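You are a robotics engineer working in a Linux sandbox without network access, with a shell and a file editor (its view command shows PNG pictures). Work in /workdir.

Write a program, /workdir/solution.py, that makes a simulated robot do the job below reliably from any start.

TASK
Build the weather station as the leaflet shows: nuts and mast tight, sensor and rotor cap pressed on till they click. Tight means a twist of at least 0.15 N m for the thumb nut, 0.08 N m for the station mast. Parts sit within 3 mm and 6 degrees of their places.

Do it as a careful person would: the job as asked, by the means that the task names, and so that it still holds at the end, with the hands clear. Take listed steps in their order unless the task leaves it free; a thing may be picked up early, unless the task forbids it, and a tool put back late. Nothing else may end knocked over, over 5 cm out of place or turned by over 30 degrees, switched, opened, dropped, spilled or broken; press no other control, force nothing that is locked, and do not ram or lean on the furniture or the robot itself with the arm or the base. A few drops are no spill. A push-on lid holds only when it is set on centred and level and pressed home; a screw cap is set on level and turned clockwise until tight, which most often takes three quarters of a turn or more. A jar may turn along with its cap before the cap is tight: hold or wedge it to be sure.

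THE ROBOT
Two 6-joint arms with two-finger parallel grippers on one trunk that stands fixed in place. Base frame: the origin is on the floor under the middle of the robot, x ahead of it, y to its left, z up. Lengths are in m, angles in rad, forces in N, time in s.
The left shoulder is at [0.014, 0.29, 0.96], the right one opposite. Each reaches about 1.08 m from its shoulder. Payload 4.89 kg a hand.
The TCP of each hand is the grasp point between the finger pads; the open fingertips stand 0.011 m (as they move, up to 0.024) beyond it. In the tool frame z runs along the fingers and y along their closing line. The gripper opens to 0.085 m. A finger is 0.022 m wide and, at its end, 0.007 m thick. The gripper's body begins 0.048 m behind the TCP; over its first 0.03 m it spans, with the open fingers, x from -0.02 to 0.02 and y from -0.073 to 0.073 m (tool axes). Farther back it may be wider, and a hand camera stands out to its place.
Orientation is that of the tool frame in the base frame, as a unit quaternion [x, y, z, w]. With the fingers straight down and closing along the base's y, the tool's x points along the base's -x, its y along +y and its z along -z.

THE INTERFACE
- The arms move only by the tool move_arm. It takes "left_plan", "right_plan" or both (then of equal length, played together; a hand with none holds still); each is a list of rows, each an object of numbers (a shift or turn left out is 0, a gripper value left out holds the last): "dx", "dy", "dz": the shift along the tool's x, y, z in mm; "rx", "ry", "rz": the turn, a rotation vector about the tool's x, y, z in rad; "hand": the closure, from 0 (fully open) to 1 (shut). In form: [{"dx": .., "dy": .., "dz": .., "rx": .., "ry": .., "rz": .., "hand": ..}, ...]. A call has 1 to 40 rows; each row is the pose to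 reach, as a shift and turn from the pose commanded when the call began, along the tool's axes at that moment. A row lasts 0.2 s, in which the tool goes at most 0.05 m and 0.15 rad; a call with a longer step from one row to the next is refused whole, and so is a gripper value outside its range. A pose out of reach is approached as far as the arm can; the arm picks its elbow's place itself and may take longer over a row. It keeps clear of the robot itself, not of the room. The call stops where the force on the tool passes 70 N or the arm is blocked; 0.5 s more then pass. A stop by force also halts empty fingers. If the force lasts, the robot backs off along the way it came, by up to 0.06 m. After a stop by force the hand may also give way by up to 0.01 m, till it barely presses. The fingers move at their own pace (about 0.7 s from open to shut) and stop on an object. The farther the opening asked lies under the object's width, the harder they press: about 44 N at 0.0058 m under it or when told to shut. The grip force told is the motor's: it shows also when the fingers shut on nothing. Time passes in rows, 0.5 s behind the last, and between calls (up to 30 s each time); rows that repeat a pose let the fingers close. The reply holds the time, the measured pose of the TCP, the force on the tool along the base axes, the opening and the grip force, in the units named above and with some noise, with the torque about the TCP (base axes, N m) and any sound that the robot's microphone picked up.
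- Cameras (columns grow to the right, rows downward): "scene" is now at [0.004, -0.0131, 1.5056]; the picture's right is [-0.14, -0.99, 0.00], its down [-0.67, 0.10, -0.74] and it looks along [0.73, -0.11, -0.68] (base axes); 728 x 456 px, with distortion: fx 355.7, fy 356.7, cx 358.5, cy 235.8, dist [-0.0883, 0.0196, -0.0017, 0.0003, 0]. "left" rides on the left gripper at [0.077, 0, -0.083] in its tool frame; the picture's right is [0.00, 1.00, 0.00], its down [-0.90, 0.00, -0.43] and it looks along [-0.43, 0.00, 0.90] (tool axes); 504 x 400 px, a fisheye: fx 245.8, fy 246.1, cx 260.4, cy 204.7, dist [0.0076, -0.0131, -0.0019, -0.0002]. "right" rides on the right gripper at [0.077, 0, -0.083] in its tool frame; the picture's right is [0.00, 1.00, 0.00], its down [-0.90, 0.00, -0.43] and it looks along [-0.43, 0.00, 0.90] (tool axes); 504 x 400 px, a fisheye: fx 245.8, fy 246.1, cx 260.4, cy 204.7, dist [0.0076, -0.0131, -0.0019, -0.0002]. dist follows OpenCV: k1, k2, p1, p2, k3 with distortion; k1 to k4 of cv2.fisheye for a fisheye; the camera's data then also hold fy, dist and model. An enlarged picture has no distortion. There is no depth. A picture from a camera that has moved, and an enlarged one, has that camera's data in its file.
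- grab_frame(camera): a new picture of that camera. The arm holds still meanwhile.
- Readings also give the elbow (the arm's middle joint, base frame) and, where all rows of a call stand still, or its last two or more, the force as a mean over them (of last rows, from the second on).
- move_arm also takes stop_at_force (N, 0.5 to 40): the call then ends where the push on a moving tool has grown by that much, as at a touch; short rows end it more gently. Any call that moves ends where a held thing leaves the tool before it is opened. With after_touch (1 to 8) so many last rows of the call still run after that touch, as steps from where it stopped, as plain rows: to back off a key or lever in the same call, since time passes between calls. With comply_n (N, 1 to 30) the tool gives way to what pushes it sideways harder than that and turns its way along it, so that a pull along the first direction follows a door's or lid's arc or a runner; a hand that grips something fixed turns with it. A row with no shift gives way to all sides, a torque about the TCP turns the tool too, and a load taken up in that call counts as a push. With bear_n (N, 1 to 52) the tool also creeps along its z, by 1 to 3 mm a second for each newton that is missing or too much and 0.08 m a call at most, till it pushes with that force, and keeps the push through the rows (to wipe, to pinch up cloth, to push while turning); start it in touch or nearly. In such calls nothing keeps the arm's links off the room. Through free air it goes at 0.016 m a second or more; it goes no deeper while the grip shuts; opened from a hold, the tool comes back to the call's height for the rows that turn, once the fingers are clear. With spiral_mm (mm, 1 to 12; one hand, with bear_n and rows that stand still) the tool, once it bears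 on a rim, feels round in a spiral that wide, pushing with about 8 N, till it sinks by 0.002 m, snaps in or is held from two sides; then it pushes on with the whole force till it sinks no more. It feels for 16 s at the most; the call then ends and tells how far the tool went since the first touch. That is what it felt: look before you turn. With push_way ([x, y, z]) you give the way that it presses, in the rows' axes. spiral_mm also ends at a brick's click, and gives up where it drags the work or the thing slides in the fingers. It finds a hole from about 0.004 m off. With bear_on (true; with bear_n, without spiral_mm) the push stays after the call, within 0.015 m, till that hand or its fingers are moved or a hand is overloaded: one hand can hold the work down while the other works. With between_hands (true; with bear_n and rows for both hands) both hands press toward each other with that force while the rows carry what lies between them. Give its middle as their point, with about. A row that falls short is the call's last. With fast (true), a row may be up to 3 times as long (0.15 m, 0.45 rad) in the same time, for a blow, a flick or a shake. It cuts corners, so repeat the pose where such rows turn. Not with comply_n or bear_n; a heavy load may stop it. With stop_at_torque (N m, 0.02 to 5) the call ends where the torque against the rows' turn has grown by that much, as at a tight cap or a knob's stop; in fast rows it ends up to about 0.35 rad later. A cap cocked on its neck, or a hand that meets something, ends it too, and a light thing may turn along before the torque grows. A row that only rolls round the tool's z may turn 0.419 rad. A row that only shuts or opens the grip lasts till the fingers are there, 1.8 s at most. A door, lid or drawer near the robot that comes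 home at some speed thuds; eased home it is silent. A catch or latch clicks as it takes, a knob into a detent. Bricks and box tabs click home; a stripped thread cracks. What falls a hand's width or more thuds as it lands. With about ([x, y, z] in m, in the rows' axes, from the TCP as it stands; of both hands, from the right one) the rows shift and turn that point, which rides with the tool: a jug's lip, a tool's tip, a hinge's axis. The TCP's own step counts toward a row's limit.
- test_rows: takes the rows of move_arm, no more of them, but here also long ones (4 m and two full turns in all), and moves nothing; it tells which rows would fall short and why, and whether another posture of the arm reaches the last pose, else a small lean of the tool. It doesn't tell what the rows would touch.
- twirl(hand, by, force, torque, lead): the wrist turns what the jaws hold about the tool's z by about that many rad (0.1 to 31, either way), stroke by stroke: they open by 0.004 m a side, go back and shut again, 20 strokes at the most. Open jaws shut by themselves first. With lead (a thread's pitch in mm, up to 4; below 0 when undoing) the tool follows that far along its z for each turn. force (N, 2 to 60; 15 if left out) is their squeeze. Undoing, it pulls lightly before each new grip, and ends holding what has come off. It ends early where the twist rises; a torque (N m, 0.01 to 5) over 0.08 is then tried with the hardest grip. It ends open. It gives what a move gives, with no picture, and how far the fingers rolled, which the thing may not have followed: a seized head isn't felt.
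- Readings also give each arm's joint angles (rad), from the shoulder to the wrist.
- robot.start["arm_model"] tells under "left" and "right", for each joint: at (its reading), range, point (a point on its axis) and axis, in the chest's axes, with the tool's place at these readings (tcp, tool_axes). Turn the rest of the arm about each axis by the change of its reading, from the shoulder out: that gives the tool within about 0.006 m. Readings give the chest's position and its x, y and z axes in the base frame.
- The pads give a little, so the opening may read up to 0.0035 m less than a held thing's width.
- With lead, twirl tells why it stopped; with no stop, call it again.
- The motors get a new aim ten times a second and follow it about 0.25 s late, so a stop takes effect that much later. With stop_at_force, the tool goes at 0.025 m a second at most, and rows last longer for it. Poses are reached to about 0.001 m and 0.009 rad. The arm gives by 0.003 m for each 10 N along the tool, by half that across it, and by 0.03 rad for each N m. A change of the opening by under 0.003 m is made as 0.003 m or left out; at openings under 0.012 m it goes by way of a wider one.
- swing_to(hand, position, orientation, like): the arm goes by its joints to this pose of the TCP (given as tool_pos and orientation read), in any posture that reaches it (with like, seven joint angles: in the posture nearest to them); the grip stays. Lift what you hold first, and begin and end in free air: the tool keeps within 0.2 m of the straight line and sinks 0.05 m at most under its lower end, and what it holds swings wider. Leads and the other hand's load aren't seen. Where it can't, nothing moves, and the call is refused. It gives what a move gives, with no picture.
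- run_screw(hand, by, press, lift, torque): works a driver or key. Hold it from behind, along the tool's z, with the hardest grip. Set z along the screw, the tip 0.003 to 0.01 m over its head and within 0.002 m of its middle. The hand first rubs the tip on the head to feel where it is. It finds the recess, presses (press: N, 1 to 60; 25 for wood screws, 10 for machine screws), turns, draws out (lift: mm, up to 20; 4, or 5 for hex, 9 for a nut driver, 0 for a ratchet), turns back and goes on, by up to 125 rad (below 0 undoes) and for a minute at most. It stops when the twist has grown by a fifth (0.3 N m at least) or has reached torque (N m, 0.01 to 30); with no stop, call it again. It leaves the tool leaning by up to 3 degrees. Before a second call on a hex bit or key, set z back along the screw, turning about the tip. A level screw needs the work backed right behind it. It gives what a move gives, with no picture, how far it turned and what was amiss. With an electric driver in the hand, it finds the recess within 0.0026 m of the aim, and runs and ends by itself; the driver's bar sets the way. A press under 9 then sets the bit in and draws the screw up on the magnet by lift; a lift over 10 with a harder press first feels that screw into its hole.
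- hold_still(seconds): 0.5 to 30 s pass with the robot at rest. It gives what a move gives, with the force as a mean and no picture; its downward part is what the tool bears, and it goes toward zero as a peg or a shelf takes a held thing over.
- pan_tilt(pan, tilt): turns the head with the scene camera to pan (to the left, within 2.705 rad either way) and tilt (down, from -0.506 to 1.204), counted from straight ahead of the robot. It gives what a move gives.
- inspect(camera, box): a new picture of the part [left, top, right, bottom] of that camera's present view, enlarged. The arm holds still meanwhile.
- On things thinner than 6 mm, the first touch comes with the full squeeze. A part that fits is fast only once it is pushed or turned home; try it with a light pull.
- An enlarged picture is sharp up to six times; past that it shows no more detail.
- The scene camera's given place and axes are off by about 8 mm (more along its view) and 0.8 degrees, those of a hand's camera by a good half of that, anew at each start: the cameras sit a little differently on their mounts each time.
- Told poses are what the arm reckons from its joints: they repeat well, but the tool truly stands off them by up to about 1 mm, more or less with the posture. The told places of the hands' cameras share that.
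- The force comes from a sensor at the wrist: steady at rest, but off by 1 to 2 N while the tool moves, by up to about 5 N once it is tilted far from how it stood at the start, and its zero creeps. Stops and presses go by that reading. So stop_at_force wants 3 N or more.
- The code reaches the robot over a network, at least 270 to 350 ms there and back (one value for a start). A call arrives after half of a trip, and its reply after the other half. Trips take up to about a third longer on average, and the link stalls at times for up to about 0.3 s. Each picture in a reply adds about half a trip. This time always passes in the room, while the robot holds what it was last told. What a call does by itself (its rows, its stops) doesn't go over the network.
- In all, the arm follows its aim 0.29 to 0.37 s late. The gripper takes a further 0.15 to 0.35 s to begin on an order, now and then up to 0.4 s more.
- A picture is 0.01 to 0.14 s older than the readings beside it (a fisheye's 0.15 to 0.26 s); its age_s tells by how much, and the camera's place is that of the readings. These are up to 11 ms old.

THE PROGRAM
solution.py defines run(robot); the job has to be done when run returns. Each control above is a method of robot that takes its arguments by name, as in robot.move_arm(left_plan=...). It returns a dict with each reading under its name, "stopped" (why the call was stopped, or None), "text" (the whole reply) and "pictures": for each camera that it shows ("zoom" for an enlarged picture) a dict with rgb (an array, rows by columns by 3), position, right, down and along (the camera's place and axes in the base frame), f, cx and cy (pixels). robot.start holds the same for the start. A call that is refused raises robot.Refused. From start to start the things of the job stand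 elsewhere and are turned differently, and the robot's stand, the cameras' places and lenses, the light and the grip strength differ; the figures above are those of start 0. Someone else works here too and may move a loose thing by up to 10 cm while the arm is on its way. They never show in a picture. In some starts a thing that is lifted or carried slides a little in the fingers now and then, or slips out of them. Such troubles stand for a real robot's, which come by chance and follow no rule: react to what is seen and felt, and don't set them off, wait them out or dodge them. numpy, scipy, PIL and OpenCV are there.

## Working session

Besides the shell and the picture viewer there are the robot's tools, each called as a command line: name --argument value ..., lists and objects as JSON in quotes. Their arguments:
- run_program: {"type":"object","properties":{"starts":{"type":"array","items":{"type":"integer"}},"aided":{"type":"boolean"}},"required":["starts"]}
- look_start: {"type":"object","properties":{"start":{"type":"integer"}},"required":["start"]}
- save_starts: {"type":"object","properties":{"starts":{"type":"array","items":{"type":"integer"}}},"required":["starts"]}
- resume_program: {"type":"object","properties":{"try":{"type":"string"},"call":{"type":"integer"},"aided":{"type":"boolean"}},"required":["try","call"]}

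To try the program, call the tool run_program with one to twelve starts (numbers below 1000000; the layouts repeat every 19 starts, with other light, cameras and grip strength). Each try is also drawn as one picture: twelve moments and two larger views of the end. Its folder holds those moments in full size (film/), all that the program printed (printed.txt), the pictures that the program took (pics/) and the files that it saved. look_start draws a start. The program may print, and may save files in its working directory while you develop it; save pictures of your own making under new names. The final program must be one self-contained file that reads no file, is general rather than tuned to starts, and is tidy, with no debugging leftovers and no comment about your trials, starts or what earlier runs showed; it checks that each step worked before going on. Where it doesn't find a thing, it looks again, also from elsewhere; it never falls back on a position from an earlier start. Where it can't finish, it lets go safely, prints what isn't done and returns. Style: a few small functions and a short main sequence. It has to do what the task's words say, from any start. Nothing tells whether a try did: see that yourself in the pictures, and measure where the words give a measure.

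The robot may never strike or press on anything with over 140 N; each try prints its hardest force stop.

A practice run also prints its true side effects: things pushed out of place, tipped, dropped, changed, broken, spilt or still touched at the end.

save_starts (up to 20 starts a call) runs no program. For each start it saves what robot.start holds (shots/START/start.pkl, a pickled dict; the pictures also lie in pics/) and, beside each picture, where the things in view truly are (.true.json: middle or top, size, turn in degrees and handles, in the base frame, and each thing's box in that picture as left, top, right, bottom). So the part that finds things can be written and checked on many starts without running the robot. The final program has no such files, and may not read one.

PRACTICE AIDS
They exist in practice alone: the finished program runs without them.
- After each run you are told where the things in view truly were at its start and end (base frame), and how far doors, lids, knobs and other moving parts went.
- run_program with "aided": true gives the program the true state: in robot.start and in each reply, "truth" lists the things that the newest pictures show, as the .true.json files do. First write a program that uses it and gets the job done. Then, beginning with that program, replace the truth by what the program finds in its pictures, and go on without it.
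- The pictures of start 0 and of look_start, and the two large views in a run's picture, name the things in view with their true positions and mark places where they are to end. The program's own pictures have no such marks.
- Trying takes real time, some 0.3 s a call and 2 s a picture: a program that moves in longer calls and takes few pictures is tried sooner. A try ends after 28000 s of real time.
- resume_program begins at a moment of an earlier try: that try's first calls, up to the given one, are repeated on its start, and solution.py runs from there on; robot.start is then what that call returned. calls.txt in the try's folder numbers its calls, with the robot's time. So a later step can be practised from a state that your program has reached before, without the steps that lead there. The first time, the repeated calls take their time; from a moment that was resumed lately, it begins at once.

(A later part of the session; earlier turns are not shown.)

```bash
cd /workdir && cat src/h_*.py; tail -40 tmp/fast/422.txt; awk '{print $2}' tmp/f0.txt tmp/f1.txt | sort | uniq -c
```

```text
# ---------------------------------------------------------------- the job

# A part goes on its host at an offset. It meets its pin so high over its seat (entry), stays proud
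# by so much till it is pressed or screwed home, or is left to slide down the last bit by itself.
Step = collections.namedtuple('Step', 'kind host offset entry proud slide', defaults=(0, 0))


def on_rods(kind, height, **rest):
    return [Step(kind, 'foot', pose((x, 0, height)), 125 - height, **rest) for x in (-ROD_X, ROD_X)]


STEPS = [
    Step('sensor', 'foot', pose(50 * UP), 8, proud=1.3),
    *on_rods('spacer', 50, slide=8), Step('louvre', 'foot', pose(55 * UP), 59),
    *on_rods('spacer', 69, slide=6), Step('louvre', 'foot', pose(74 * UP), 40),
    *on_rods('spacer', 88, slide=6), Step('roof', 'foot', pose(93 * UP), 21),
    *on_rods('nut', 107, proud=5.4),
    Step('mast', 'roof', pose(14 * UP), 12, proud=4),
    Step('vane', 'mast', pose(51.5 * UP), 69.5),
    Step('collar', 'mast', pose(69 * UP), 52, slide=6),
    Step('hub', 'mast', pose(87 * UP), 34),
    *[Step('cup', 'hub', socket, 13) for socket in SOCKETS],
    Step('cap', 'hub', pose(26 * UP), 8, proud=1.5)]


def host_of(scene, step):
    return next(thing for thing in scene.station if thing.kind == step.host)


def seat_of(scene, step):
    return host_of(scene, step).T @ step.offset


def hover_of(step):
    """How high over its seat a part is clear of its pin."""
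    return step.entry + (22 if step.kind in PLATES else 12)


def seat_limits(step):
    """How far the tool may lean as it sets the part on, and the room that it needs."""
    steepest = .06 if step.kind in ('nut', 'mast') else .8
    return steepest, dict(play=8, rise=hover_of(step) - step.slide, askew=.06)


def seat_poses(scene, step):
    return alike(step.kind, lifted(seat_of(scene, step), step.slide))


def label_side(foot, view):
    """The foot's pose with its lettering toward -y, as the leaflet shows it."""
    poses, strip = alike('foot', foot.T), box(np.arange(-50, 50), np.arange(-54, -34), [12])
    return poses[view.share_of('green', carried(poses, strip)).argmin()]


def carry_foot(arms, foot, views, T):
    """Sets the foot down at that pose. Gives whether a hand can do that."""
    scene = arms[0].scene
    places = [Options(arm, 'foot', alike('foot', lifted(T, 1)), scene.things(but=foot), .5)
              for arm in arms]
    if plan := best_pair(pick_options(arms, foot), places):
        pick, place, k = plan
        take(pick, k, foot, views)
        set_down(pick.arm, place.T[k] @ inv(place.G[k]))
    return bool(plan)


def stand_foot(arms):
    """Stands the foot flat where both hands reach it from above, and makes it the station."""
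    scene = arms[0].scene
    for _ in range(8):
        foot, views = find(arms, 'foot')
        T, in_the_way = plan_site(arms, foot)
        if norm(T - foot.T) > 25:
            survey_round(arms, T[:3, 3])
            T, in_the_way = plan_site(arms, foot)
        scene.site = T[:3, 3]
        for thing in in_the_way:
            thing, close = examine(arms, thing)
            if thing:
                relay(arms, thing, close, [nearest(arms, thing.middle)])
        if in_the_way or norm(T - foot.T) > 25 and carry_foot(arms, foot, views, T):
            continue
        if foot.T[2, 3] < TABLE + 3:
            foot.T, scene.site = label_side(foot, views[0]), foot.T[:3, 3]
            scene.loose.remove(foot)
            return scene.station.append(foot)
        relay(arms, foot, views, arms)
    raise Mishap('the foot does not stand flat within reach')


def bring(arms, step):
    """Gets the step's part into a hand that can set it on its seat. Gives that arm."""
    scene, (steepest, limits) = arms[0].scene, seat_limits(step)
    for _ in range(4):
        thing, views = find(arms, step.kind)
        picks = pick_options(arms, thing)
        places = [Options(arm, step.kind, seat_poses(scene, step), scene.things(but=thing),
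                          steepest, **limits) for arm in arms]
        if plan := best_pair(picks, places):
            take(plan[0], plan[2], thing, views)
            return plan[0].arm
        for pick, place in zip(picks, places[::-1]):
            if TURNS[step.kind] < 3 and (plan := plan_handover(arms, thing, pick, place)):
                give, keep, meeting = plan
                take(pick, give, thing, views)
                hand_over(pick.arm, place.arm, meeting, place.G[keep], place.widths[keep])
                return place.arm
        users = [place.arm for place in places if place.possible.any()] or arms
        users = arms if step.kind == 'cup' else [nearest(users, thing.middle)]
        relay(arms, thing, views, users, places)
    raise Mishap(f'the {step.kind} could not be brought to its seat')


def seat_goal(arm, step, like):
    """The tool's pose that has the held part on its seat; one near the present one, if like."""
    T = seat_poses(arm.scene, step) @ arm.grasp
    steepest, limits = seat_limits(step)
    cost = efforts(arm, T[None], np.array([arm.width]), arm.scene.things(), steepest + .1,
                   margin=-2, **limits)[0]
    cost += like * norm(turn_of(inv(arm.T) @ T), axis=1)
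    if not np.isfinite(cost.min()):
        raise Mishap(f'the {step.kind} sits badly in the fingers')
    return T[cost.argmin()]


def lower(arm, step, goal):
    """Lowers the held part onto its pin, feeling round for the hole where it is stopped."""
    entry, end = step.entry - step.slide, 0 if step.slide else step.proud - 3
    home = goal[2, 3] + step.proud + min(4, (entry - step.proud) / 2)
    arm.line(lifted(goal, entry + 4))
    for feel in (False, True, True):
        if feel:
            arm.move([arm.T] * 3, bear_n=9, spiral_mm=3.5, push_way=(-arm.T[2, :3]).tolist())
        arm.touch(lifted(arm.T, goal[2, 3] + end - arm.T[2, 3]), slow=(3, entry - end))
        if arm.T[2, 3] < home:
            return norm((arm.T - goal)[:2, 3]) < 5.5
    return False


def is_seated(scene, step, views):
    """Whether the step's part shows on its seat, by its edges and by its colour."""
    seat = lifted(seat_of(scene, step), step.proud)
    part = Thing(step.kind, seat)
    share = settle(part, views, scene.station, (.7, .7, 1.5, .002, .002, .02))
    score, own = colour_match(Thing(part.kind, part.T), views[0], unexplained(views[0], []), 0)
    if share > .48 and score > -.6 * own and all(abs(part.T - seat)[:3, 3] < (3, 3, 4)):
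        part.T = lifted(part.T, seat[2, 3] - part.T[2, 3])
        scene.admit(part, scene.station)
        return True


def look_over(arms, step):
    """Looks down on the step's seat, to see just where it is, and whether the part fell onto it."""
    scene, host = arms[0].scene, host_of(arms[0].scene, step)
    seat = seat_of(scene, step)[:3, 3]
    arm = min(arms, key=lambda arm: norm(arm.T[:3, 3] - seat))
    top = arm.view(seat + step.entry * UP, 210, 65)
    if host.kind == 'hub':
        scene.follow_rotor(host, top)
    if scene.sight(host, top) < .3:
        raise Mishap(f'the {host.kind} is not where it was')
    return step.kind in scene.lost and is_seated(scene, step, [top, arm.view(seat, 230, 75, .6)])


def mount(arms, step):
    """Brings a part and sets it on its seat."""
    if look_over(arms, step):
        return
    arm, scene = bring(arms, step), arms[0].scene
    part = arm.held
    for attempt in range(3):
        arm.go(lifted(seat_goal(arm, step, .3 if attempt else .05), hover_of(step) - step.slide))
        if not (view := check_grasp(arm)):
            raise Mishap(f'the {step.kind} sits badly in the fingers')
        scene.sight(host_of(scene, step), view)
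        arm.heard, before = '', arm.T
        if lower(arm, step, seat_goal(arm, step, 5)):
            break
        arm.line(lifted(arm.T, before[2, 3] - arm.T[2, 3]), 8)
    else:
        raise Mishap(f'the {step.kind} does not go on')
    let_go(arm, hover_of(step) + 25)
    if not is_seated(scene, step, [arm.look(part.middle, part.shape.radius + 25)]):
        scene.lose(part)
        raise Mishap(f'the {step.kind} is not on its seat')


def upright_grip(arms, part, centre, width, tilts=(0,), depth=5., sweep=(0,)):
    """The best arm and tool pose to grip a part of the station at that height on its axis."""
    turns, tilts = box(np.arange(0, 2 * pi, pi / 12), tilts, [0]).T[:2]
    T = down(point(part.T, centre * UP), turns, tilts) @ pose((depth - fingertip(width)) * UP)
    axis, found = pose(part.T[:3, 3]), []
    for arm in arms:
        cost = sum(efforts(arm, (axis @ spin(a) @ inv(axis) @ T)[None], np.array([width]),
                           arm.scene.things(but=part), .7, play=PLAY * (width > 0))[0]
                   for a in sweep)
        cost += .1 * norm(turn_of(inv(arm.T) @ T), axis=1) + norm(arm.T[:3, 3] - part.middle) / 500
        found.append((cost.min(), arm, T[cost.argmin()]))
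    cost, arm, T = min(found, key=lambda entry: entry[0])
    if not np.isfinite(cost):
        raise Mishap(f'the {part.kind} is out of reach')
    return arm, T


def press_home(arms, part):
    """Presses on the part's top with shut fingers, harder and harder, till it clicks."""
    if not any('snap' in arm.heard for arm in arms):
        arm, T = upright_grip(arms, part, part.shape.corners[:, 2].max(), 0, depth=0)
        arm.go(lifted(T, 15), 0)
        arm.touch(lifted(T, -5), slow=(5,))
        for force in (15, 30, 50):
            if 'snap' not in arm.heard:
                arm.move([arm.T] * 8, bear_n=force)
        arm.line(lifted(T, 50))
        if 'snap' not in arm.heard:
            raise Mishap(f'the {part.kind} did not click')


def twirl(arms, part, turn):
    """Twirls a part down its thread by that much at most. Gives why it stopped, if it did."""
    frame, width, _ = SITES[part.kind][0]
    arm, T = upright_grip(arms, part, frame[2, 3], width, depth=5 if part.kind == 'nut' else 12)
    arm.go(lifted(T, 20), width + PLAY)
    arm.touch(T)
    for _ in range(turn // 15):
        if why := arm.call('twirl', hand=arm.name, by=20, lead=1, torque=.22)['stopped']:
            break
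    part.T = lifted(part.T, np.clip(arm.T[2, 3] - T[2, 3], -6, 0))
    let_go(arm, 60)
    return why


def screw_nut(arms, nut):
    if 'torque asked' not in str(why := twirl(arms, nut, 75)):
        raise Mishap(f'the nut is not tight: {why}')


def twist_on(arm, place):
    """The torque that the hand bears about the upright through a place, in N m."""
    replies = [arm.call('hold_still', seconds=.5) for _ in range(3)]
    force, torque = (np.mean([reply[arm.name + reading] for reply in replies], 0)
                     for reading in ('_ft_force', '_wrist_torque'))
    return (torque + np.cross(arm.T[:3, 3] - place, force) / 1000)[2]


def screw_mast(arms, mast):
    """The spindle is too thin to pass on much twist, so the mast's body gets the last turn."""
    twirl(arms, mast, 30)
    frame, width, _ = SITES['mast'][1]
    arm, T = upright_grip(arms, mast, frame[2, 3], width, (-.55, .55), 12, (0, -.4, -.8))
    arm.go(lifted(T, 20), width + PLAY)
    arm.touch(T)
    arm.move([arm.T], 0)
    axis, slack, twists = pose(mast.middle), twist_on(arm, mast.middle), [0]
    while len(twists) < 9 and twists[-1] < .25:
        arm.move(axis @ spin(np.linspace(-.025, -.1, 4)) @ inv(axis) @ arm.T)
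        twists.append(twist_on(arm, mast.middle) - slack)
    let_go(arm)
    if max(twists) < .16:
        raise Mishap('the mast is not yet tight')


FINISH = dict(sensor=press_home, nut=screw_nut, mast=screw_mast, cap=press_home)


def install(arms, step):
    """Sets the step's part on its seat and makes it fast."""
    scene = arms[0].scene
    for arm in arms:
        arm.heard = ''
    persist(arms, mount, step)
    if step.kind in FINISH:
        persist(arms, FINISH[step.kind], scene.station[-1], tries=4)
    scene.station[-1].T[2, 3] = seat_of(scene, step)[2, 3]


def withdraw(arm):
    """Sets down what the hand still holds, and takes it clear of the table."""
    with contextlib.suppress(*SETBACKS):
        if arm.held:
            put_aside(arm)
    with contextlib.suppress(*SETBACKS):
        arm.go(arm.home)


def run(robot):
    scene = Scene()
    arms = left, right = [Arm(robot, name, scene) for name in ('left', 'right')]
    left.other, right.other = right, left
    try:
        persist(arms, survey, tries=3)
        persist(arms, stand_foot)
        for step in STEPS:
            install(arms, step)
        print('The weather station is built.')
    except Unfinished as reason:
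        left_over = ', '.join(step.kind for step in STEPS[max(len(scene.station) - 1, 0):])
        print(f'Not finished: {reason}. Not yet put on: {left_over}.')
    for arm in arms:
        withdraw(arm)
 451 1534.1 3228.3   > look_over  cup#19
 453 1537.9 3228.4     = is_seated  cup#19 (<__main__.Eye object at 0x7faa754e37e0> <__main__.Eye object at 0x7faa75450de0>) -> None
 453 1537.9 3228.4   > bring  cup#19
 453 1537.9 3228.4     > find  cup
 453 1537.9 3228.4       > examine  cup(699.4,33.0,7.0 up0.00 c1.30)
 456 1549.6 3228.6       < examine -> (cup(699.4,33.0,7.0 up0.00 c1.30) (<__main__.Eye object at 0x7faa754e37e0> <__main__.Eye object at 0x7faa75452510>))
 456 1549.6 3228.6     < find -> (cup(699.4,33.0,7.0 up0.00 c1.30) (<__main__.Eye object at 0x7faa754e37e0> <__main__.Eye object at 0x7faa75452510>))
 456 1549.6 3229.0     = best_pair (left:164 right:44) (left:2 right:2) -> None
 456 1549.6 3229.1     = plan_handover  cup(699.4,33.0,7.0 up0.00 c1.30) left:164 right:2 -> (1085 25 [625.9,103.5,75.5 lean2.36])
 456 1549.6 3229.1     > take left:164 1085 cup(699.4,33.0,7.0 up0.00 c1.30) (<__main__.Eye object at 0x7faa754e37e0> <__main__.Eye object at 0x7faa75452510>)
 456 1549.6 3229.1       NO ROUTE left [690.5,4.6,122.2 lean0.30] [681.8,-7.1,65.6 lean0.09] [[-0.36, 0.92, 1.55, 0.27, -0.12, -0.41], [-0.45, 0.75, 1.28, -0.01, 0.09, -1.44]]
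 456 1549.6 3229.1       > sidestep left
 457 1550.7 3229.3           [move_arm left {'stop_at_force': 5.0}] z=122.2 w=0.0 F=[0, 0, 0] 
 457 1550.7 3229.3         = touch left [690.5,4.6,122.2 lean0.30] -> 0.00
 457 1550.7 3229.3       < sidestep -> 0.00
 457 1550.7 3229.3       NO ROUTE left [690.5,4.6,122.2 lean0.30] [681.8,-7.1,65.6 lean0.09] [[-0.36, 0.92, 1.55, 0.27, -0.12, -0.41], [-0.45, 0.75, 1.28, -0.01, 0.09, -1.44]]
 457 1550.7 3229.3     ! take Mishap('no free way')
 457 1550.7 3229.3   ! bring Mishap('no free way')
 457 1550.7 3229.3 ! mount Mishap('no free way')
 459 1559.9 3229.4 > mount  cup#19 04:37:12
 459 1559.9 3229.4   > look_over  cup#19
 461 1563.7 3229.5     = is_seated  cup#19 (<__main__.Eye object at 0x7faa754e37e0> <__main__.Eye object at 0x7faa75451e80>) -> None
 461 1563.7 3229.5   > bring  cup#19
 461 1563.7 3229.5     > find  cup
 461 1563.7 3229.5       > examine  cup(699.4,33.0,7.0 up0.00 c1.30)
 464 1575.4 3229.7       < examine -> (cup(699.4,33.0,7.0 up0.00 c1.30) (<__main__.Eye object at 0x7faa754e37e0> <__main__.Eye object at 0x7faa754519b0>))
 464 1575.4 3229.7     < find -> (cup(699.4,33.0,7.0 up0.00 c1.30) (<__main__.Eye object at 0x7faa754e37e0> <__main__.Eye object at 0x7faa754519b0>))
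 464 1575.4 3230.1     = best_pair (left:164 right:44) (left:2 right:2) -> None
 464 1575.4 3230.2     = plan_handover  cup(699.4,33.0,7.0 up0.00 c1.30) left:164 right:2 -> (1085 25 [625.9,103.5,75.5 lean2.36])
 464 1575.4 3230.2     > take left:164 1085 cup(699.4,33.0,7.0 up0.00 c1.30) (<__main__.Eye object at 0x7faa754e37e0> <__main__.Eye object at 0x7faa754519b0>)
 464 1575.4 3230.3       NO ROUTE left [690.5,4.6,122.2 lean0.30] [681.8,-7.1,65.6 lean0.09] [[-0.36, 0.92, 1.55, 0.28, -0.12, -0.4], [-0.45, 0.75, 1.28, -0.01, 0.09, -1.44]]
 464 1575.4 3230.3       > sidestep left
 465 1576.5 3230.4           [move_arm left {'stop_at_force': 5.0}] z=122.2 w=0.0 F=[0, 0, 0] 
 465 1576.5 3230.4         = touch left [690.5,4.6,122.2 lean0.30] -> 0.00
 465 1576.5 3230.4       < sidestep -> 0.00
 465 1576.5 3230.4       NO ROUTE left [690.5,4.6,122.2 lean0.30] [681.8,-7.1,65.6 lean0.09] [[-0.36, 0.92, 1.55, 0.28, -0.12, -0.4], [-0.45, 0.75, 1.28, -0.01, 0.09, -1.44]]
 465 1576.5 3230.4     ! take Mishap('no free way')
 465 1576.5 3230.4   ! bring Mishap('no free way')
 465 1576.5 3230.4 ! mount Mishap('no free way')
 467 1582.7 3230.4 END foot(670.1,-150.0,0.0 up1.00 c1.30) sensor(670.1,-150.0,50.0 up1.00) spacer(634.5,-136.6,50.0 up1.00) spacer(705.6,-163.5,50.0 up1.00) louvre(670.1,-150.0,55.0 up1.00) spacer(634.5,-136.6,69.0 up1.00) spacer(705.6,-163.5,69.0 up1.00) louvre(670.1,-150.0,74.0 up1.00) spacer(634.5,-136.6,88.0 up1.00) spacer(705.6,-163.5,88.0 up1.00) roof(670.0,-150.0,93.0 up1.00) nut(634.5,-136.6,107.0 up1.00) nut(705.6,-163.5,107.0 up1.00) mast(670.0,-150.0,107.0 up1.00) vane(670.0,-150.0,158.5 up1.00) collar(670.0,-150.0,176.0 up1.00) hub(670.0,-150.0,194.0 up1.00) cup(682.6,-154.7,210.0 up1.00) cup(667.8,-136.8,210.0 up1.00)
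      3 FAIL
    132 OK
```

```bash
cd /workdir && cat tmp/q.py; cat tmp/show.py; sed -n 1,200p fast.py; tail -30 tmp/fast/317.txt | cut -c1-220; tail -30 tmp/fast/380.txt | cut -c1-220
```

```text
__name__='x'; import sys; A=sys.argv[1:]
exec(open('/workdir/fast.py').read())
for a in A:
    k,kind=a.split(':'); arms,sc=load(int(k)); t=[t for t in sc.loose if t.kind==kind][0]; arm=nearest(arms,t.middle)
    print(k,_s(t),_s(pick_options(arms,t)),_s(pick_options(arms,t,5)),_s(plan_rake(arm,t,False)),_s(plan_rake(arm,t,True)))
import sys; A=sys.argv[1:]; __name__='x'
exec(open('/workdir/fast.py').read())
import re
ims=[]
for k in A:
    arms,sc=load(int(k)); g=re.findall(r'> relay  (\w+)\(([-\d.]+),([-\d.]+)',open(f'/workdir/tmp/fast/{k}.txt').read())[-1]
    t=min(sc.loose,key=lambda t:norm(t.T[:2,3]-np.float64(g[1:])))
    print(k,_s(t),[round(norm((t.middle-a.base)[:2])) for a in arms]); ims.append(top(sc,t.middle,150))
sheet(ims,cols=min(4,len(ims)))
"planner stress test with perfect perception: python fast.py FROM TO (env SLIP, JIT)"
import sys
_src=open('/workdir/mock.py').read().split("if __name__=='__main__':")[0]
exec(compile(_src,'/workdir/mock.py','exec'))
_D.limit=9000
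def shuffle(W,rng,jit):
    fixed=[t for t in W if t.kind in FIXTURES or t.kind=='mast']; out=list(fixed)
    for t in sorted([t for t in W if t not in fixed],key=lambda t:-t.shape.radius):
        hard=t.kind!='foot' and rng.random()<float(os.environ.get('HARD',.4))
        for k in range(3000):
            R=RESTS[t.kind]; rest=dict(sensor=R[min(1,len(R)-1)],cup=R[int(rng.random()<.3)%len(R)],spacer=R[int(rng.random()<.12)%len(R)],collar=R[int(rng.random()<.1)%len(R)]).get(t.kind,R[0])
            p=t.middle[:2]+rng.normal(0,jit*(1+k/200),2)
            n=resting(t.kind,rest,rng.random()*2*pi,np.r_[p,TABLE]); c=n.corners; P=carried(n.T,n.shape.points)
            if not(625<p[0]<(960 if t.kind=='foot' else 1060) and c[:,0].min()>590 and -770<p[1]<370): continue
            if norm(np.r_[p[0]-14,abs(p[1])-290,212])>1080 or next(o for o in fixed if o.kind=='leaflet').distance(c).min()<25: continue
            if t.kind=='foot' and not -280<p[1]<-110: continue
            on=t.kind not in LARGE and any(b.kind in BOARDS and (abs(carried(inv(b.T),c)[:,:2])<b.shape.solids[0][:,:2].max(0)).all() for b in fixed)
            if on: n.T=lifted(n.T,8); P=P+8*UP
            P=np.vstack([P,P[P[:,2]<P[:,2].min()+1]+4*UP]); P=P[P[:,2]>TABLE+12] if on else P
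            gap=min([99]+[min(o.distance(P).min(),n.distance(carried(o.T,o.shape.points)).min() if not(on and o.kind in BOARDS) else 99) for o in out if norm(o.middle-n.middle)<o.shape.radius+n.shape.radius+20])
            if gap>3 and (not hard or k>150 or gap<12 or norm(np.r_[p[0]-14,abs(p[1])-290,212])>1040): break
        out.append(n)
    return out
class Eye:
    def __init__(s,arm,place,half): s.camera,s.eye,s.place,s.half,s.near=arm.camera,(arm.T@MOUNT)[:3,3],place,half,[Thing(arm.held.kind,arm.held.T)] if arm.held else []
    def sees(s,t): return norm(np.cross(t.middle-s.eye,unit(s.place-s.eye)))<s.half*1.1*norm(t.middle-s.eye)/norm(s.place-s.eye)
def _eye(self,place,half): return Eye(self,place,half)
Arm.look=_eye
def free(): return [t for t in m.W if t.kind in KIT and t not in m.station and not any(h and h[0] is t for h in m.held.values()) and not(t.kind=='foot' and _D.scene.station)]
def copy(t):
    c=Thing(t.kind,t.T.copy()); c.credit=1.3
    if TURNS[c.kind]==ROUND:
        if c.kind in('spacer','collar') and c.T[2,2]<-.9: c.T=c.T@pose(2*c.shape.middle)@FLIPPED
        c.T=c.T@spin(np.arctan2(c.T[2,1],c.T[2,0]))
    return c
def twin(t,ts,d=4): return next((o for o in sorted(ts,key=lambda o:norm(o.middle-t.middle)) if o.kind==t.kind and norm(o.middle-t.middle)<d),None)
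def _chart(self,views):
    rows,cols=np.indices((260,560)); x,y=1290-3.*rows,690-3.*cols
    self.depths=np.min([x-560,1200-x,y+850,450-y],0).clip(0); self.fixtures=[Thing(k,next(t.T for t in m.W if t.kind==k)) for k in FIXTURES]; self.loose=[]
def _discover(self,view,signs=None):
    for t in free():
        if view.sees(t) and not twin(t,self.loose): self.admit(copy(t),self.loose)
def _forget(self,view,things):
    for t in list(things):
        if view.sees(t) and not twin(t,free(),8): self.loose.remove(t); self.gone.append(t.middle)
def _locate(self,thing,views):
    self.loose.remove(thing)
    if t:=twin(thing,free(),15): self.admit(c:=copy(t),self.loose); return c
Scene.chart,Scene.discover,Scene.forget,Scene.locate=_chart,_discover,_forget,_locate
Scene.sight=lambda s,h,v:1; Scene.refind_station=lambda s,v:None; Scene.follow_rotor=lambda s,h,v:None
def settle(thing,views,others,*a,**k):
    t=twin(thing,m.W,9)
    if not t: return 0
    if TURNS[t.kind]==ROUND and t.T[:3,2]@thing.T[:3,2]>.99 or t.T[:3,2]@thing.T[:3,2]<-.9: thing.T=pose(t.middle-thing.middle)@thing.T
    else: thing.T=min(alike(t.kind,t.T),key=lambda T:norm(T-thing.T))
    return 1
def calibrate(arm): pass
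def label_side(foot,view): return min(alike('foot',foot.T),key=lambda T:norm(T-m.foot.T))
def colour_match(*a): return 1,1
def unexplained(*a): return {}
_trace(Arm,'sidestep')
def load(k):
    global m
    m=Mock(k); sc=Scene(); arms=[Arm(m,n,sc) for n in('left','right')]; arms[0].other,arms[1].other=arms[::-1]; sc.chart([])
    sc.fixtures,sc.station,sc.loose=[[Thing(*t) for t in g] for g in pickle.load(open(f'/workdir/tmp/fast/{k}.pkl','rb'))]; sc.site=sc.station[0].T[:3,3]
    for a in arms: a.T=a.home
    _D.log=open('/dev/null','w'); return arms,sc
def top(sc,c,half=250):
    C=pose((c[0],c[1],2700))@np.array([[0,-1,0,0],[-1,0,0,0],[0,0,-1,0],[0,0,0,1.]])
    return render(C,250*1960/half,np.array([250,250.]),np.array([500,500]),sc.things(),np.random.default_rng(0))
if __name__=='__main__':
    for k in (range(*map(int,sys.argv[1:3])) if len(sys.argv)==3 and int(sys.argv[2])>int(sys.argv[1]) else map(int,sys.argv[1:])):
        m=Mock(k,float(os.environ.get('SLIP',.005*(k%2==0)))); m.W=shuffle(m.W,m.rng,float(os.environ.get('JIT',60))); m.foot=next(t for t in m.W if t.kind=='foot')
        t0=time.process_time(); buf=io.StringIO(); f=f'/workdir/tmp/fast/{k}.txt'
        with contextlib.redirect_stdout(buf): run(m,f,None,None)
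        bad=collections.Counter(n for n in m.notes if not n.startswith(('seated','slip')))
        out=buf.getvalue().split('\n'); out=[f'{l}x{n}' if n>1 else l for l,n in collections.Counter(out).items() if l and not l.startswith(('calls','The weather'))]
        L=open(f).read()
        if 'is built' not in buf.getvalue(): pickle.dump([[(t.kind,t.T) for t in g] for g in(_D.scene.fixtures,_D.scene.station,_D.scene.loose)],open(f[:-3]+'pkl','wb'))
        print(k,'OK' if 'is built' in buf.getvalue() and len(m.station)==20 else 'FAIL',f'on:{len(m.station)} t {m.t:.0f} cpu {time.process_time()-t0:.0f} relay {L.count("> relay")} side {L.count("> sidestep")}',' | '.join(out).replace('Trying again: ','')[-600:],list(bad)[:5] or '',flush=True)
 370 1266.7 1009.2     > relay  cup(644.9,-338.3,6.4 up0.00 c1.30) (<__main__.Eye object at 0x7f847d4b5e80> <__main__.Eye object at 0x7f847d4b6cf0>)  (left:1 right:2)
 370 1266.7 1013.0       = plan_relay cup(644.9,-338.3,6.4 up0.00 c1.30) (left:0 right:0)  (left:1 right:2) -> None
 370 1266.7 1017.0       = plan_relay cup(644.9,-338.3,6.4 up0.00 c1.30) (left:0 right:0)  (left:1 right:2) -> None
 370 1266.7 1017.0       = best_pair (left:0 right:0) (left:0 right:0) -> None
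 370 1266.7 1018.4       = plan_rake right cup(644.9,-338.3,6.4 up0.00 c1.30) False -> None
 370 1266.7 1021.0       = plan_rake right cup(644.9,-338.3,6.4 up0.00 c1.30) True -> None
 370 1266.7 1021.0     ! relay Mishap('the cup lies where it cannot be taken')
 370 1266.7 1021.0   ! bring Mishap('the cup lies where it cannot be taken')
 370 1266.7 1021.0 ! mount Mishap('the cup lies where it cannot be taken')
 371 1270.4 1021.1 > mount  cup#17 04:02:41
 371 1270.4 1021.1   > look_over  cup#17
 372 1271.9 1021.1   < look_over -> False
 372 1271.9 1021.1   > bring  cup#17
 372 1271.9 1021.1     > find  cup
 372 1271.9 1021.1       > examine  cup(644.9,-338.3,6.4 up0.00 c1.30)
 374 1277.7 1021.3       < examine -> (cup(644.9,-338.3,6.4 up0.00 c1.30) (<__main__.Eye object at 0x7f847d4b5ef0> <__main__.Eye object at 0x7f847d4b55c0>))
 374 1277.7 1021.3     < find -> (cup(644.9,-338.3,6.4 up0.00 c1.30) (<__main__.Eye object at 0x7f847d4b5ef0> <__main__.Eye object at 0x7f847d4b55c0>))
 374 1277.7 1021.4     = best_pair (left:0 right:0) (left:1 right:2) -> None
 374 1277.7 1021.4     = plan_handover  cup(644.9,-338.3,6.4 up0.00 c1.30) left:0 right:2 -> None
 374 1277.7 1021.5     = plan_handover  cup(644.9,-338.3,6.4 up0.00 c1.30) right:0 left:1 -> None
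 374 1277.7 1021.5     > relay  cup(644.9,-338.3,6.4 up0.00 c1.30) (<__main__.Eye object at 0x7f847d4b5ef0> <__main__.Eye object at 0x7f847d4b55c0>)  (left:1 right:2)
 374 1277.7 1025.3       = plan_relay cup(644.9,-338.3,6.4 up0.00 c1.30) (left:0 right:0)  (left:1 right:2) -> None
 374 1277.7 1029.7       = plan_relay cup(644.9,-338.3,6.4 up0.00 c1.30) (left:0 right:0)  (left:1 right:2) -> None
 374 1277.7 1029.7       = best_pair (left:0 right:0) (left:0 right:0) -> None
 374 1277.7 1031.1       = plan_rake right cup(644.9,-338.3,6.4 up0.00 c1.30) False -> None
 374 1277.7 1033.5       = plan_rake right cup(644.9,-338.3,6.4 up0.00 c1.30) True -> None
 374 1277.7 1033.5     ! relay Mishap('the cup lies where it cannot be taken')
 374 1277.7 1033.5   ! bring Mishap('the cup lies where it cannot be taken')
 374 1277.7 1033.5 ! mount Mishap('the cup lies where it cannot be taken')
 377 1286.4 1033.6 END foot(744.9,-30.0,0.0 up1.00 c1.30) sensor(744.9,-30.0,50.0 up1.00) spacer(715.4,-6.1,50.0 up1.00) spacer(774.4,-53.9,50.0 up1.00) louvre(744.9,-30.0,55.0 up1.00) spacer(715.4,-6.1,69.0 up1.00) spac
 452 1497.0 952.0     > relay  cup(789.9,-71.5,6.4 up0.00 c1.30) (<__main__.Eye object at 0x7faa7546bd90> <__main__.Eye object at 0x7faa75468590>)  (left:2 right:2)
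 452 1497.0 955.4       = plan_relay cup(789.9,-71.5,6.4 up0.00 c1.30) (left:0 right:0)  (left:2 right:2) -> None
 452 1497.0 959.2       = plan_relay cup(789.9,-71.5,6.4 up0.00 c1.30) (left:0 right:0)  (left:2 right:2) -> None
 452 1497.0 959.2       = best_pair (left:0 right:0) (left:0 right:0) -> None
 452 1497.0 959.5       = plan_rake right cup(789.9,-71.5,6.4 up0.00 c1.30) False -> None
 452 1497.0 959.8       = plan_rake right cup(789.9,-71.5,6.4 up0.00 c1.30) True -> None
 452 1497.0 959.8     ! relay Mishap('the cup lies where it cannot be taken')
 452 1497.0 959.8   ! bring Mishap('the cup lies where it cannot be taken')
 452 1497.0 959.8 ! mount Mishap('the cup lies where it cannot be taken')
 453 1499.9 959.9 > mount  cup#18 03:58:33
 453 1499.9 959.9   > look_over  cup#18
 455 1503.9 960.0     = is_seated  cup#18 (<__main__.Eye object at 0x7faa75468590> <__main__.Eye object at 0x7faa7546bd90>) -> None
 455 1503.9 960.0   > bring  cup#18
 455 1503.9 960.0     > find  cup
 455 1503.9 960.0       > examine  cup(789.9,-71.5,6.4 up0.00 c1.30)
 457 1509.3 960.2       < examine -> (cup(789.9,-71.5,6.4 up0.00 c1.30) (<__main__.Eye object at 0x7faa7546bd90> <__main__.Eye object at 0x7faa75468590>))
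 457 1509.3 960.2     < find -> (cup(789.9,-71.5,6.4 up0.00 c1.30) (<__main__.Eye object at 0x7faa7546bd90> <__main__.Eye object at 0x7faa75468590>))
 457 1509.3 960.4     = best_pair (left:0 right:0) (left:2 right:2) -> None
 457 1509.3 960.5     = plan_handover  cup(789.9,-71.5,6.4 up0.00 c1.30) left:0 right:2 -> None
 457 1509.3 960.5     = plan_handover  cup(789.9,-71.5,6.4 up0.00 c1.30) right:0 left:2 -> None
 457 1509.3 960.5     > relay  cup(789.9,-71.5,6.4 up0.00 c1.30) (<__main__.Eye object at 0x7faa7546bd90> <__main__.Eye object at 0x7faa75468590>)  (left:2 right:2)
 457 1509.3 964.3       = plan_relay cup(789.9,-71.5,6.4 up0.00 c1.30) (left:0 right:0)  (left:2 right:2) -> None
 457 1509.3 967.6       = plan_relay cup(789.9,-71.5,6.4 up0.00 c1.30) (left:0 right:0)  (left:2 right:2) -> None
 457 1509.3 967.6       = best_pair (left:0 right:0) (left:0 right:0) -> None
 457 1509.3 967.8       = plan_rake right cup(789.9,-71.5,6.4 up0.00 c1.30) False -> None
 457 1509.3 968.0       = plan_rake right cup(789.9,-71.5,6.4 up0.00 c1.30) True -> None
 457 1509.3 968.0     ! relay Mishap('the cup lies where it cannot be taken')
 457 1509.3 968.0   ! bring Mishap('the cup lies where it cannot be taken')
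 457 1509.3 968.0 ! mount Mishap('the cup lies where it cannot be taken')
 459 1516.1 968.2 END foot(700.0,-105.0,0.0 up1.00 c1.30) sensor(700.0,-105.0,50.0 up1.00) spacer(731.8,-125.8,50.0 up1.00) spacer(668.2,-84.2,50.0 up1.00) louvre(700.0,-105.0,55.0 up1.00) spacer(731.8,-125.8,69.0 up1.00
```

```bash
cd /workdir && cat src/a_*.py src/b_*.py; cat ed.py
```

```text
"""Builds the weather station with two arms, guided by the hand cameras and by touch.

Lengths are in mm, angles in rad; a pose is a 4x4 matrix. Every thing is a model of convex
solids, which serves to find it in pictures and to keep the hands clear of it.
"""
import collections
import contextlib
import functools
import itertools

import cv2
import numpy as np
from numpy import pi
from numpy.linalg import inv, norm
from scipy.spatial import ConvexHull
from scipy.spatial.transform import Rotation

# ---------------------------------------------------------------- geometry

AHEAD, LEFT, UP = np.eye(3)
TABLE = 740.


def unit(v):
    return v / (norm(v, axis=-1, keepdims=True) + 1e-12)


def pose(shift=(0, 0, 0), turn=(0, 0, 0)):
    """A pose, or an array of poses, from shifts and rotation vectors."""
    shift, turn = np.broadcast_arrays(np.asarray(shift, float), np.asarray(turn, float))
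    T = np.zeros(shift.shape[:-1] + (4, 4))
    R = Rotation.from_rotvec(turn.reshape(-1, 3).copy()).as_matrix()
    T[..., :3, :3], T[..., :3, 3], T[..., 3, 3] = R.reshape(shift.shape + (3,)), shift, 1
    return T


def spin(angle):
    return pose(turn=np.multiply.outer(angle, UP))


def lifted(T, height):
    return pose(np.multiply.outer(height, UP)) @ T


def turn_of(T):
    return Rotation.from_matrix(T[..., :3, :3].copy()).as_rotvec()


def lean_of(T):
    """How far a tool is from pointing straight down."""
    return np.arccos(-T[..., 2, 2].clip(-1, 1))


def carried(T, points):
    return points @ np.swapaxes(T[..., :3, :3], -1, -2) + T[..., None, :3, 3]


def point(T, p):
    return T[..., :3, :3] @ np.asarray(p, float) + T[..., :3, 3]


def down(place=(0, 0, 0), yaw=0., tilt=0.):
    """The tool pointing down; a tilt about the closing line leans it to its camera's side."""
    return pose(place) @ spin(yaw) @ pose(turn=np.multiply.outer(pi - tilt, LEFT))


def between(A, B, shares):
    """Poses at these shares of the straight way from A to B."""
    D = inv(A) @ B
    return A @ pose(np.outer(shares, D[:3, 3]), np.outer(shares, turn_of(D)))


# ---------------------------------------------------------------- the things' models

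def ring(r, z, x=0., y=0., n=24):
    a = (np.arange(n) + .5) * 2 * pi / n
    return np.c_[x + r * np.cos(a), y + r * np.sin(a), np.full(n, z)]


def lathe(*profile, **place):
    return np.vstack([ring(r, z, **place) for r, z in profile])


def rod(r, bottom, top, x=0., y=0.):
    return lathe((r, bottom), (r, top), x=x, y=y, n=12)


def dome(r, height, z):
    return [(r * np.cos(a), z + height * np.sin(a)) for a in np.linspace(0, 1.4, 6)]


def box(xs, ys, zs):
    return np.array(list(itertools.product(xs, ys, zs)), float)


def slab(length, width, r, z):
    corners = ring(r, z, n=16)
    return corners + np.sign(corners) * [length / 2 - r, width / 2 - r, 0]


def bore(r, bottom, top, **place):
    """Both rims of a hole that goes through."""
    return [ring(r, top, n=16, **place), ring(r, bottom, n=16, **place)[::-1]]


COMPASS = unit(np.delete(box(*[(-1, 0, 1)] * 3), 13, 0))


class Shape:
    """Convex solids, each with its colour, and lines on their faces such as the rims of holes."""

    def __init__(self, solids, lines=(), step=1.5):
        self.colours, self.solids = zip(*solids)
        self.lines = lines
        self.corners = np.vstack(self.solids)
        self.middle = (self.corners.min(0) + self.corners.max(0)) / 2
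        self.radius = norm(self.corners - self.middle, axis=1).max()
        self.planes, edges = [], []
        for V in self.solids:
            hull = ConvexHull(V)
            N = hull.equations[:, :3]
            bevels = np.c_[COMPASS, -(V @ COMPASS.T).max(0)]
            self.planes.append(np.unique(np.vstack([hull.equations, bevels]).round(4), axis=0))
            edges += [(V[face[j - 1]], V[face[j - 2]], N[f], N[g])
                      for f, face in enumerate(hull.simplices)
                      for j, g in enumerate(hull.neighbors[f]) if g > f and N[f] @ N[g] < .9999]
        for L in lines:
            normal = unit(np.cross(L[1] - L[0], L[2] - L[1]))
            edges += [(a, b, normal, 0 * normal) for a, b in zip(L, np.roll(L, 1, 0))]
        A, B, N1, N2 = map(np.array, zip(*edges))
        length = norm(B - A, axis=1)
        count = np.ceil(length / step).astype(int)
        i = np.repeat(np.arange(len(count)), count)
        share = np.concatenate([(np.arange(n) + .5) / n for n in count])
        self.points = A[i] + (B - A)[i] * share[:, None]
        self.spans, self.faces = ((B - A) / count[:, None])[i], (N1[i], N2[i])
        self.sharp = (N1 * N2).sum(1)[i] < .8

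    def entry(self, eye, points):
        """At what share of the way from the eye to each point a solid is met; inf for none."""
        first = np.full(len(points), np.inf)
        for Q in self.planes:
            start = Q[:, :3] @ eye + Q[:, 3] + .05
            rate = (points - eye) @ Q[:, :3].T + 1e-9
            enter = np.where(rate < 0, -start / rate, 0).max(1)
            leave = np.where(rate > 0, -start / rate, np.inf).min(1)
            first = np.where(enter < leave, np.minimum(first, enter), first)
        return first

    def distance(self, points):
        return np.hstack([np.min([(part @ Q[:, :3].T + Q[:, 3]).max(1) for Q in self.planes], 0)
                          for part in np.array_split(points, len(points) // 2000 + 1)])

    def outline(self, eye):
        """Which of the edge points show from the eye."""
        one, two = (((eye - self.points) * N).sum(1) > 0 for N in self.faces)
        i = np.flatnonzero((one != two) | (one & self.sharp))
        return i[self.entry(eye, self.points[i]) > 1]


def tube(side, top, r, height, hole):
    profile = (r - .7, 0), (r, .7), (r, height - .7), (r - .7, height)
    return Shape([(side, lathe(*profile[:3])), (top, lathe(*profile[2:]))], bore(hole, 0, height))


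def plate(colour, solids=(), lines=()):
    shell = np.vstack([slab(120.3, 54.4, 9, 0), slab(120.3, 54.4, 9, 8.3), slab(109, 43.1, 3, 14)])
    holes = [ring(3.2, 14, x, n=16) for x in (-ROD_X, ROD_X)]
    return Shape([(colour, shell), *solids], [*holes, *lines], 2.5)


def board(length, width, peg_top, pegs, blocks=(), lines=()):
    solids = [box((-length / 2, length / 2), (-width / 2, width / 2), (0, 8)), *blocks,
              *[rod(2.4, 8, peg_top, x, y) for x, y in pegs]]
    return Shape([('wood', V) for V in solids], lines, 3)


def cup_shape():
    """The origin is on the peg under the block; x runs to the bowl, which opens toward y."""
    def bowl(P):
        return P[:, [1, 2, 0]] * [1, -1, 1] + [43, 1.7, 4]
    solids = [box((-2.8, 2.8), (-2.8, 2.8), (-13, 0)), box((-4, 11), (-5.5, 5.5), (0, 8)),
              box((11, 27.7), (-1.6, 1.6), (0, 8)), bowl(lathe(*dome(16, 16, 0)))]
    return Shape([('yellow', V) for V in solids], [bowl(ring(14.2, 0))])


def vane_shape():
    def level(P):
        return P[:, [2, 0, 1]] + [0, 0, 9]
    fin = np.array([(x, y, z) for y in (-1.1, 1.1) for x, z in
                    ((-32.6, 7), (-32.6, 11), (-61, 28), (-77.5, 28), (-77.5, 1.7), (-61, 1.7))])
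    return Shape([('orange', fin), ('orange', level(rod(3.2, -36, 30))),
                  ('orange', lathe((9.9, 0), (9.9, 17.5))),
                  ('steel', level(lathe((5.4, 30), (1, 49.5), n=12)))], bore(3, 0, 17.5))


ROD_X = 38
SOCKETS = spin(np.arange(3) * 2 * pi / 3) @ pose((13.45, 0, 16))
SHAPES = dict(
    foot=Shape([('green', box((-80.3, 80.3), (-60.3, 60.3), (0, 12))),
                ('green', lathe((20, 12), (20, 46))),
                ('white', box((-54, 54), (-21.1, 21.1), (46.5, 49.3))),
                ('steel', rod(2.8, 50, 58.3)),
                *[('steel', rod(2.8, 50, 125, x)) for x in (-ROD_X, ROD_X)]], step=3),
    sensor=Shape([('red', lathe((7.1, 0), (8, .9), (8, 10.8), (6.6, 12))),
                  ('red', lathe((6.6, 12), (8, 12.8), (8, 21), (6.5, 22.6))),
                  ('brass', lathe((6.5, 22.6), (6.5, 32.8), (5.1, 34)))], [ring(3.2, 0)[::-1]]),
    spacer=tube('dim', 'grey', 7.5, 16, 3.35),
    louvre=plate('white', lines=[ring(11.7, 14)]),
    roof=plate('blue', solids=[('steel', rod(3.1, 14, 26))]),
    nut=Shape([('yellow', lathe((7.2, 0), (7.2, 4.6))),
               ('yellow', lathe((12.2, 4.6), (12.6, 5), (12.6, 13.4), (12.2, 13.8)))],
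              bore(3.2, 0, 13.8)),
    mast=Shape([('steel', lathe((10, 0), (10, 50.5))), ('sky', lathe((10, 50.5), (9, 51.5))),
                ('steel', rod(2.8, 51.5, 120)), ('sky', rod(2.5, 120, 121))], step=2),
    vane=vane_shape(),
    collar=tube('yellow', 'yellow', 9, 18, 3.25),
    hub=Shape([('grey', lathe((24.9, 0), (24.9, 16), n=48))],
              [*bore(3.2, 0, 16), *carried(SOCKETS, ring(4.3, 0, n=4))]),
    cup=cup_shape(),
    cap=Shape([('grey', lathe((12.8, 0), *dome(12.8, 7.4, 9)))], [ring(3.2, 0)[::-1]]),
    peg_board=board(160, 136, 16, itertools.product((-54, 0, 54), (-48, 0, 48))),
    rotor_board=board(170, 260, 22, [(60, 35), (3, -108), (-11, -45), (-59, -106)],
                      [box((-26.5, 8), (-2, 124.5), (8, 23.5))],
                      [ring(4.3, 23.5, -3, y, n=4) for y in (10, 60, 110)]),
    leaflet=Shape([('white', np.array([(x, y, z) for y in (-210, 210)
                                       for x, z in ((-85, 0), (85, 0), (69, 300))]))], step=8),
    finger=Shape([('grey', np.vstack([box((-11.5, 11.5), (-.3, 8), (.5,)),
                                      box((-11.5, 11.5), (-.3, 14), (-12, -40))])),
                  ('grey', np.vstack([box((-20, 20), (1, 20), (-34,)),
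                                      box((-20, 20), (-4, 45), (-65, -100))]))], step=20),
    palm=Shape([('grey', box((-20, 20), (-45, 45), (-48, -100)))], step=50),
    wrist=Shape([('grey', rod(39, -200, -85)), ('grey', box((-58, 105), (-22, 22), (-80, -120))),
                 ('grey', rod(60, -300, -195))], step=50),
)

# The ways in which a thing can lie, and how many turns about its axis leave it the same.
UPRIGHT, FLIPPED, LYING = np.eye(4), pose(turn=(pi, 0, 0)), pose(turn=(0, pi / 2, 0))
ROLLED = pose(turn=(pi / 2, 0, 0))
RESTS = dict(
    sensor=[UPRIGHT, LYING, FLIPPED], spacer=[UPRIGHT, LYING], louvre=[UPRIGHT, FLIPPED],
    roof=[UPRIGHT, FLIPPED], nut=[UPRIGHT, LYING, FLIPPED], mast=[UPRIGHT, LYING],
    vane=[UPRIGHT, ROLLED, inv(ROLLED)], collar=[UPRIGHT, LYING], hub=[UPRIGHT, LYING, FLIPPED],
    cup=[pose(turn=(0, -.17, 0)) @ ROLLED, pose(turn=(0, .08, 0)) @ inv(ROLLED)],
    cap=[UPRIGHT, LYING, FLIPPED], foot=[UPRIGHT], peg_board=[UPRIGHT], rotor_board=[UPRIGHT],
    leaflet=[UPRIGHT])
# A fallen thing may also end up like this, but nothing is set down so.
PERCHES = dict(cup=[UPRIGHT, pose(turn=(0, -.26, 0)) @ FLIPPED],
               vane=[pose(turn=(0, .15, 0)) @ FLIPPED])
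ROUND = 24
TURNS = dict(sensor=ROUND, spacer=ROUND, nut=ROUND, mast=ROUND, collar=ROUND, cap=ROUND, hub=3,
             louvre=2, roof=2, foot=2, peg_board=2, leaflet=1, rotor_board=1, vane=1, cup=1)
BOARDS, PLATES = ('rotor_board', 'peg_board'), ('louvre', 'roof')
FIXTURES = 'leaflet', *BOARDS
LARGE = *FIXTURES, 'foot', *PLATES
import glob,re
def path(p): return glob.glob(f'/workdir/src/{p}_*.py')[0] if len(p)==1 else p
def rep(p,a,b,n=1):
    p=path(p); s=open(p).read(); assert s.count(a)>=1,(p,a); assert n==0 or s.count(a)==n,(p,a,s.count(a)); open(p,'w').write(s.replace(a,b))
def fn(p,name,new):
    "replace a function or method"
    p=path(p); s=open(p).read(); m=re.search(rf'^( *)(def|class) {name}\b.*\n((\1 +.*|\s*)\n)*',s+'\n',re.M); assert m,name
    old=m.group(0).rstrip('\n'); assert old in s; open(p,'w').write(s.replace(old,new.strip('\n')))
```

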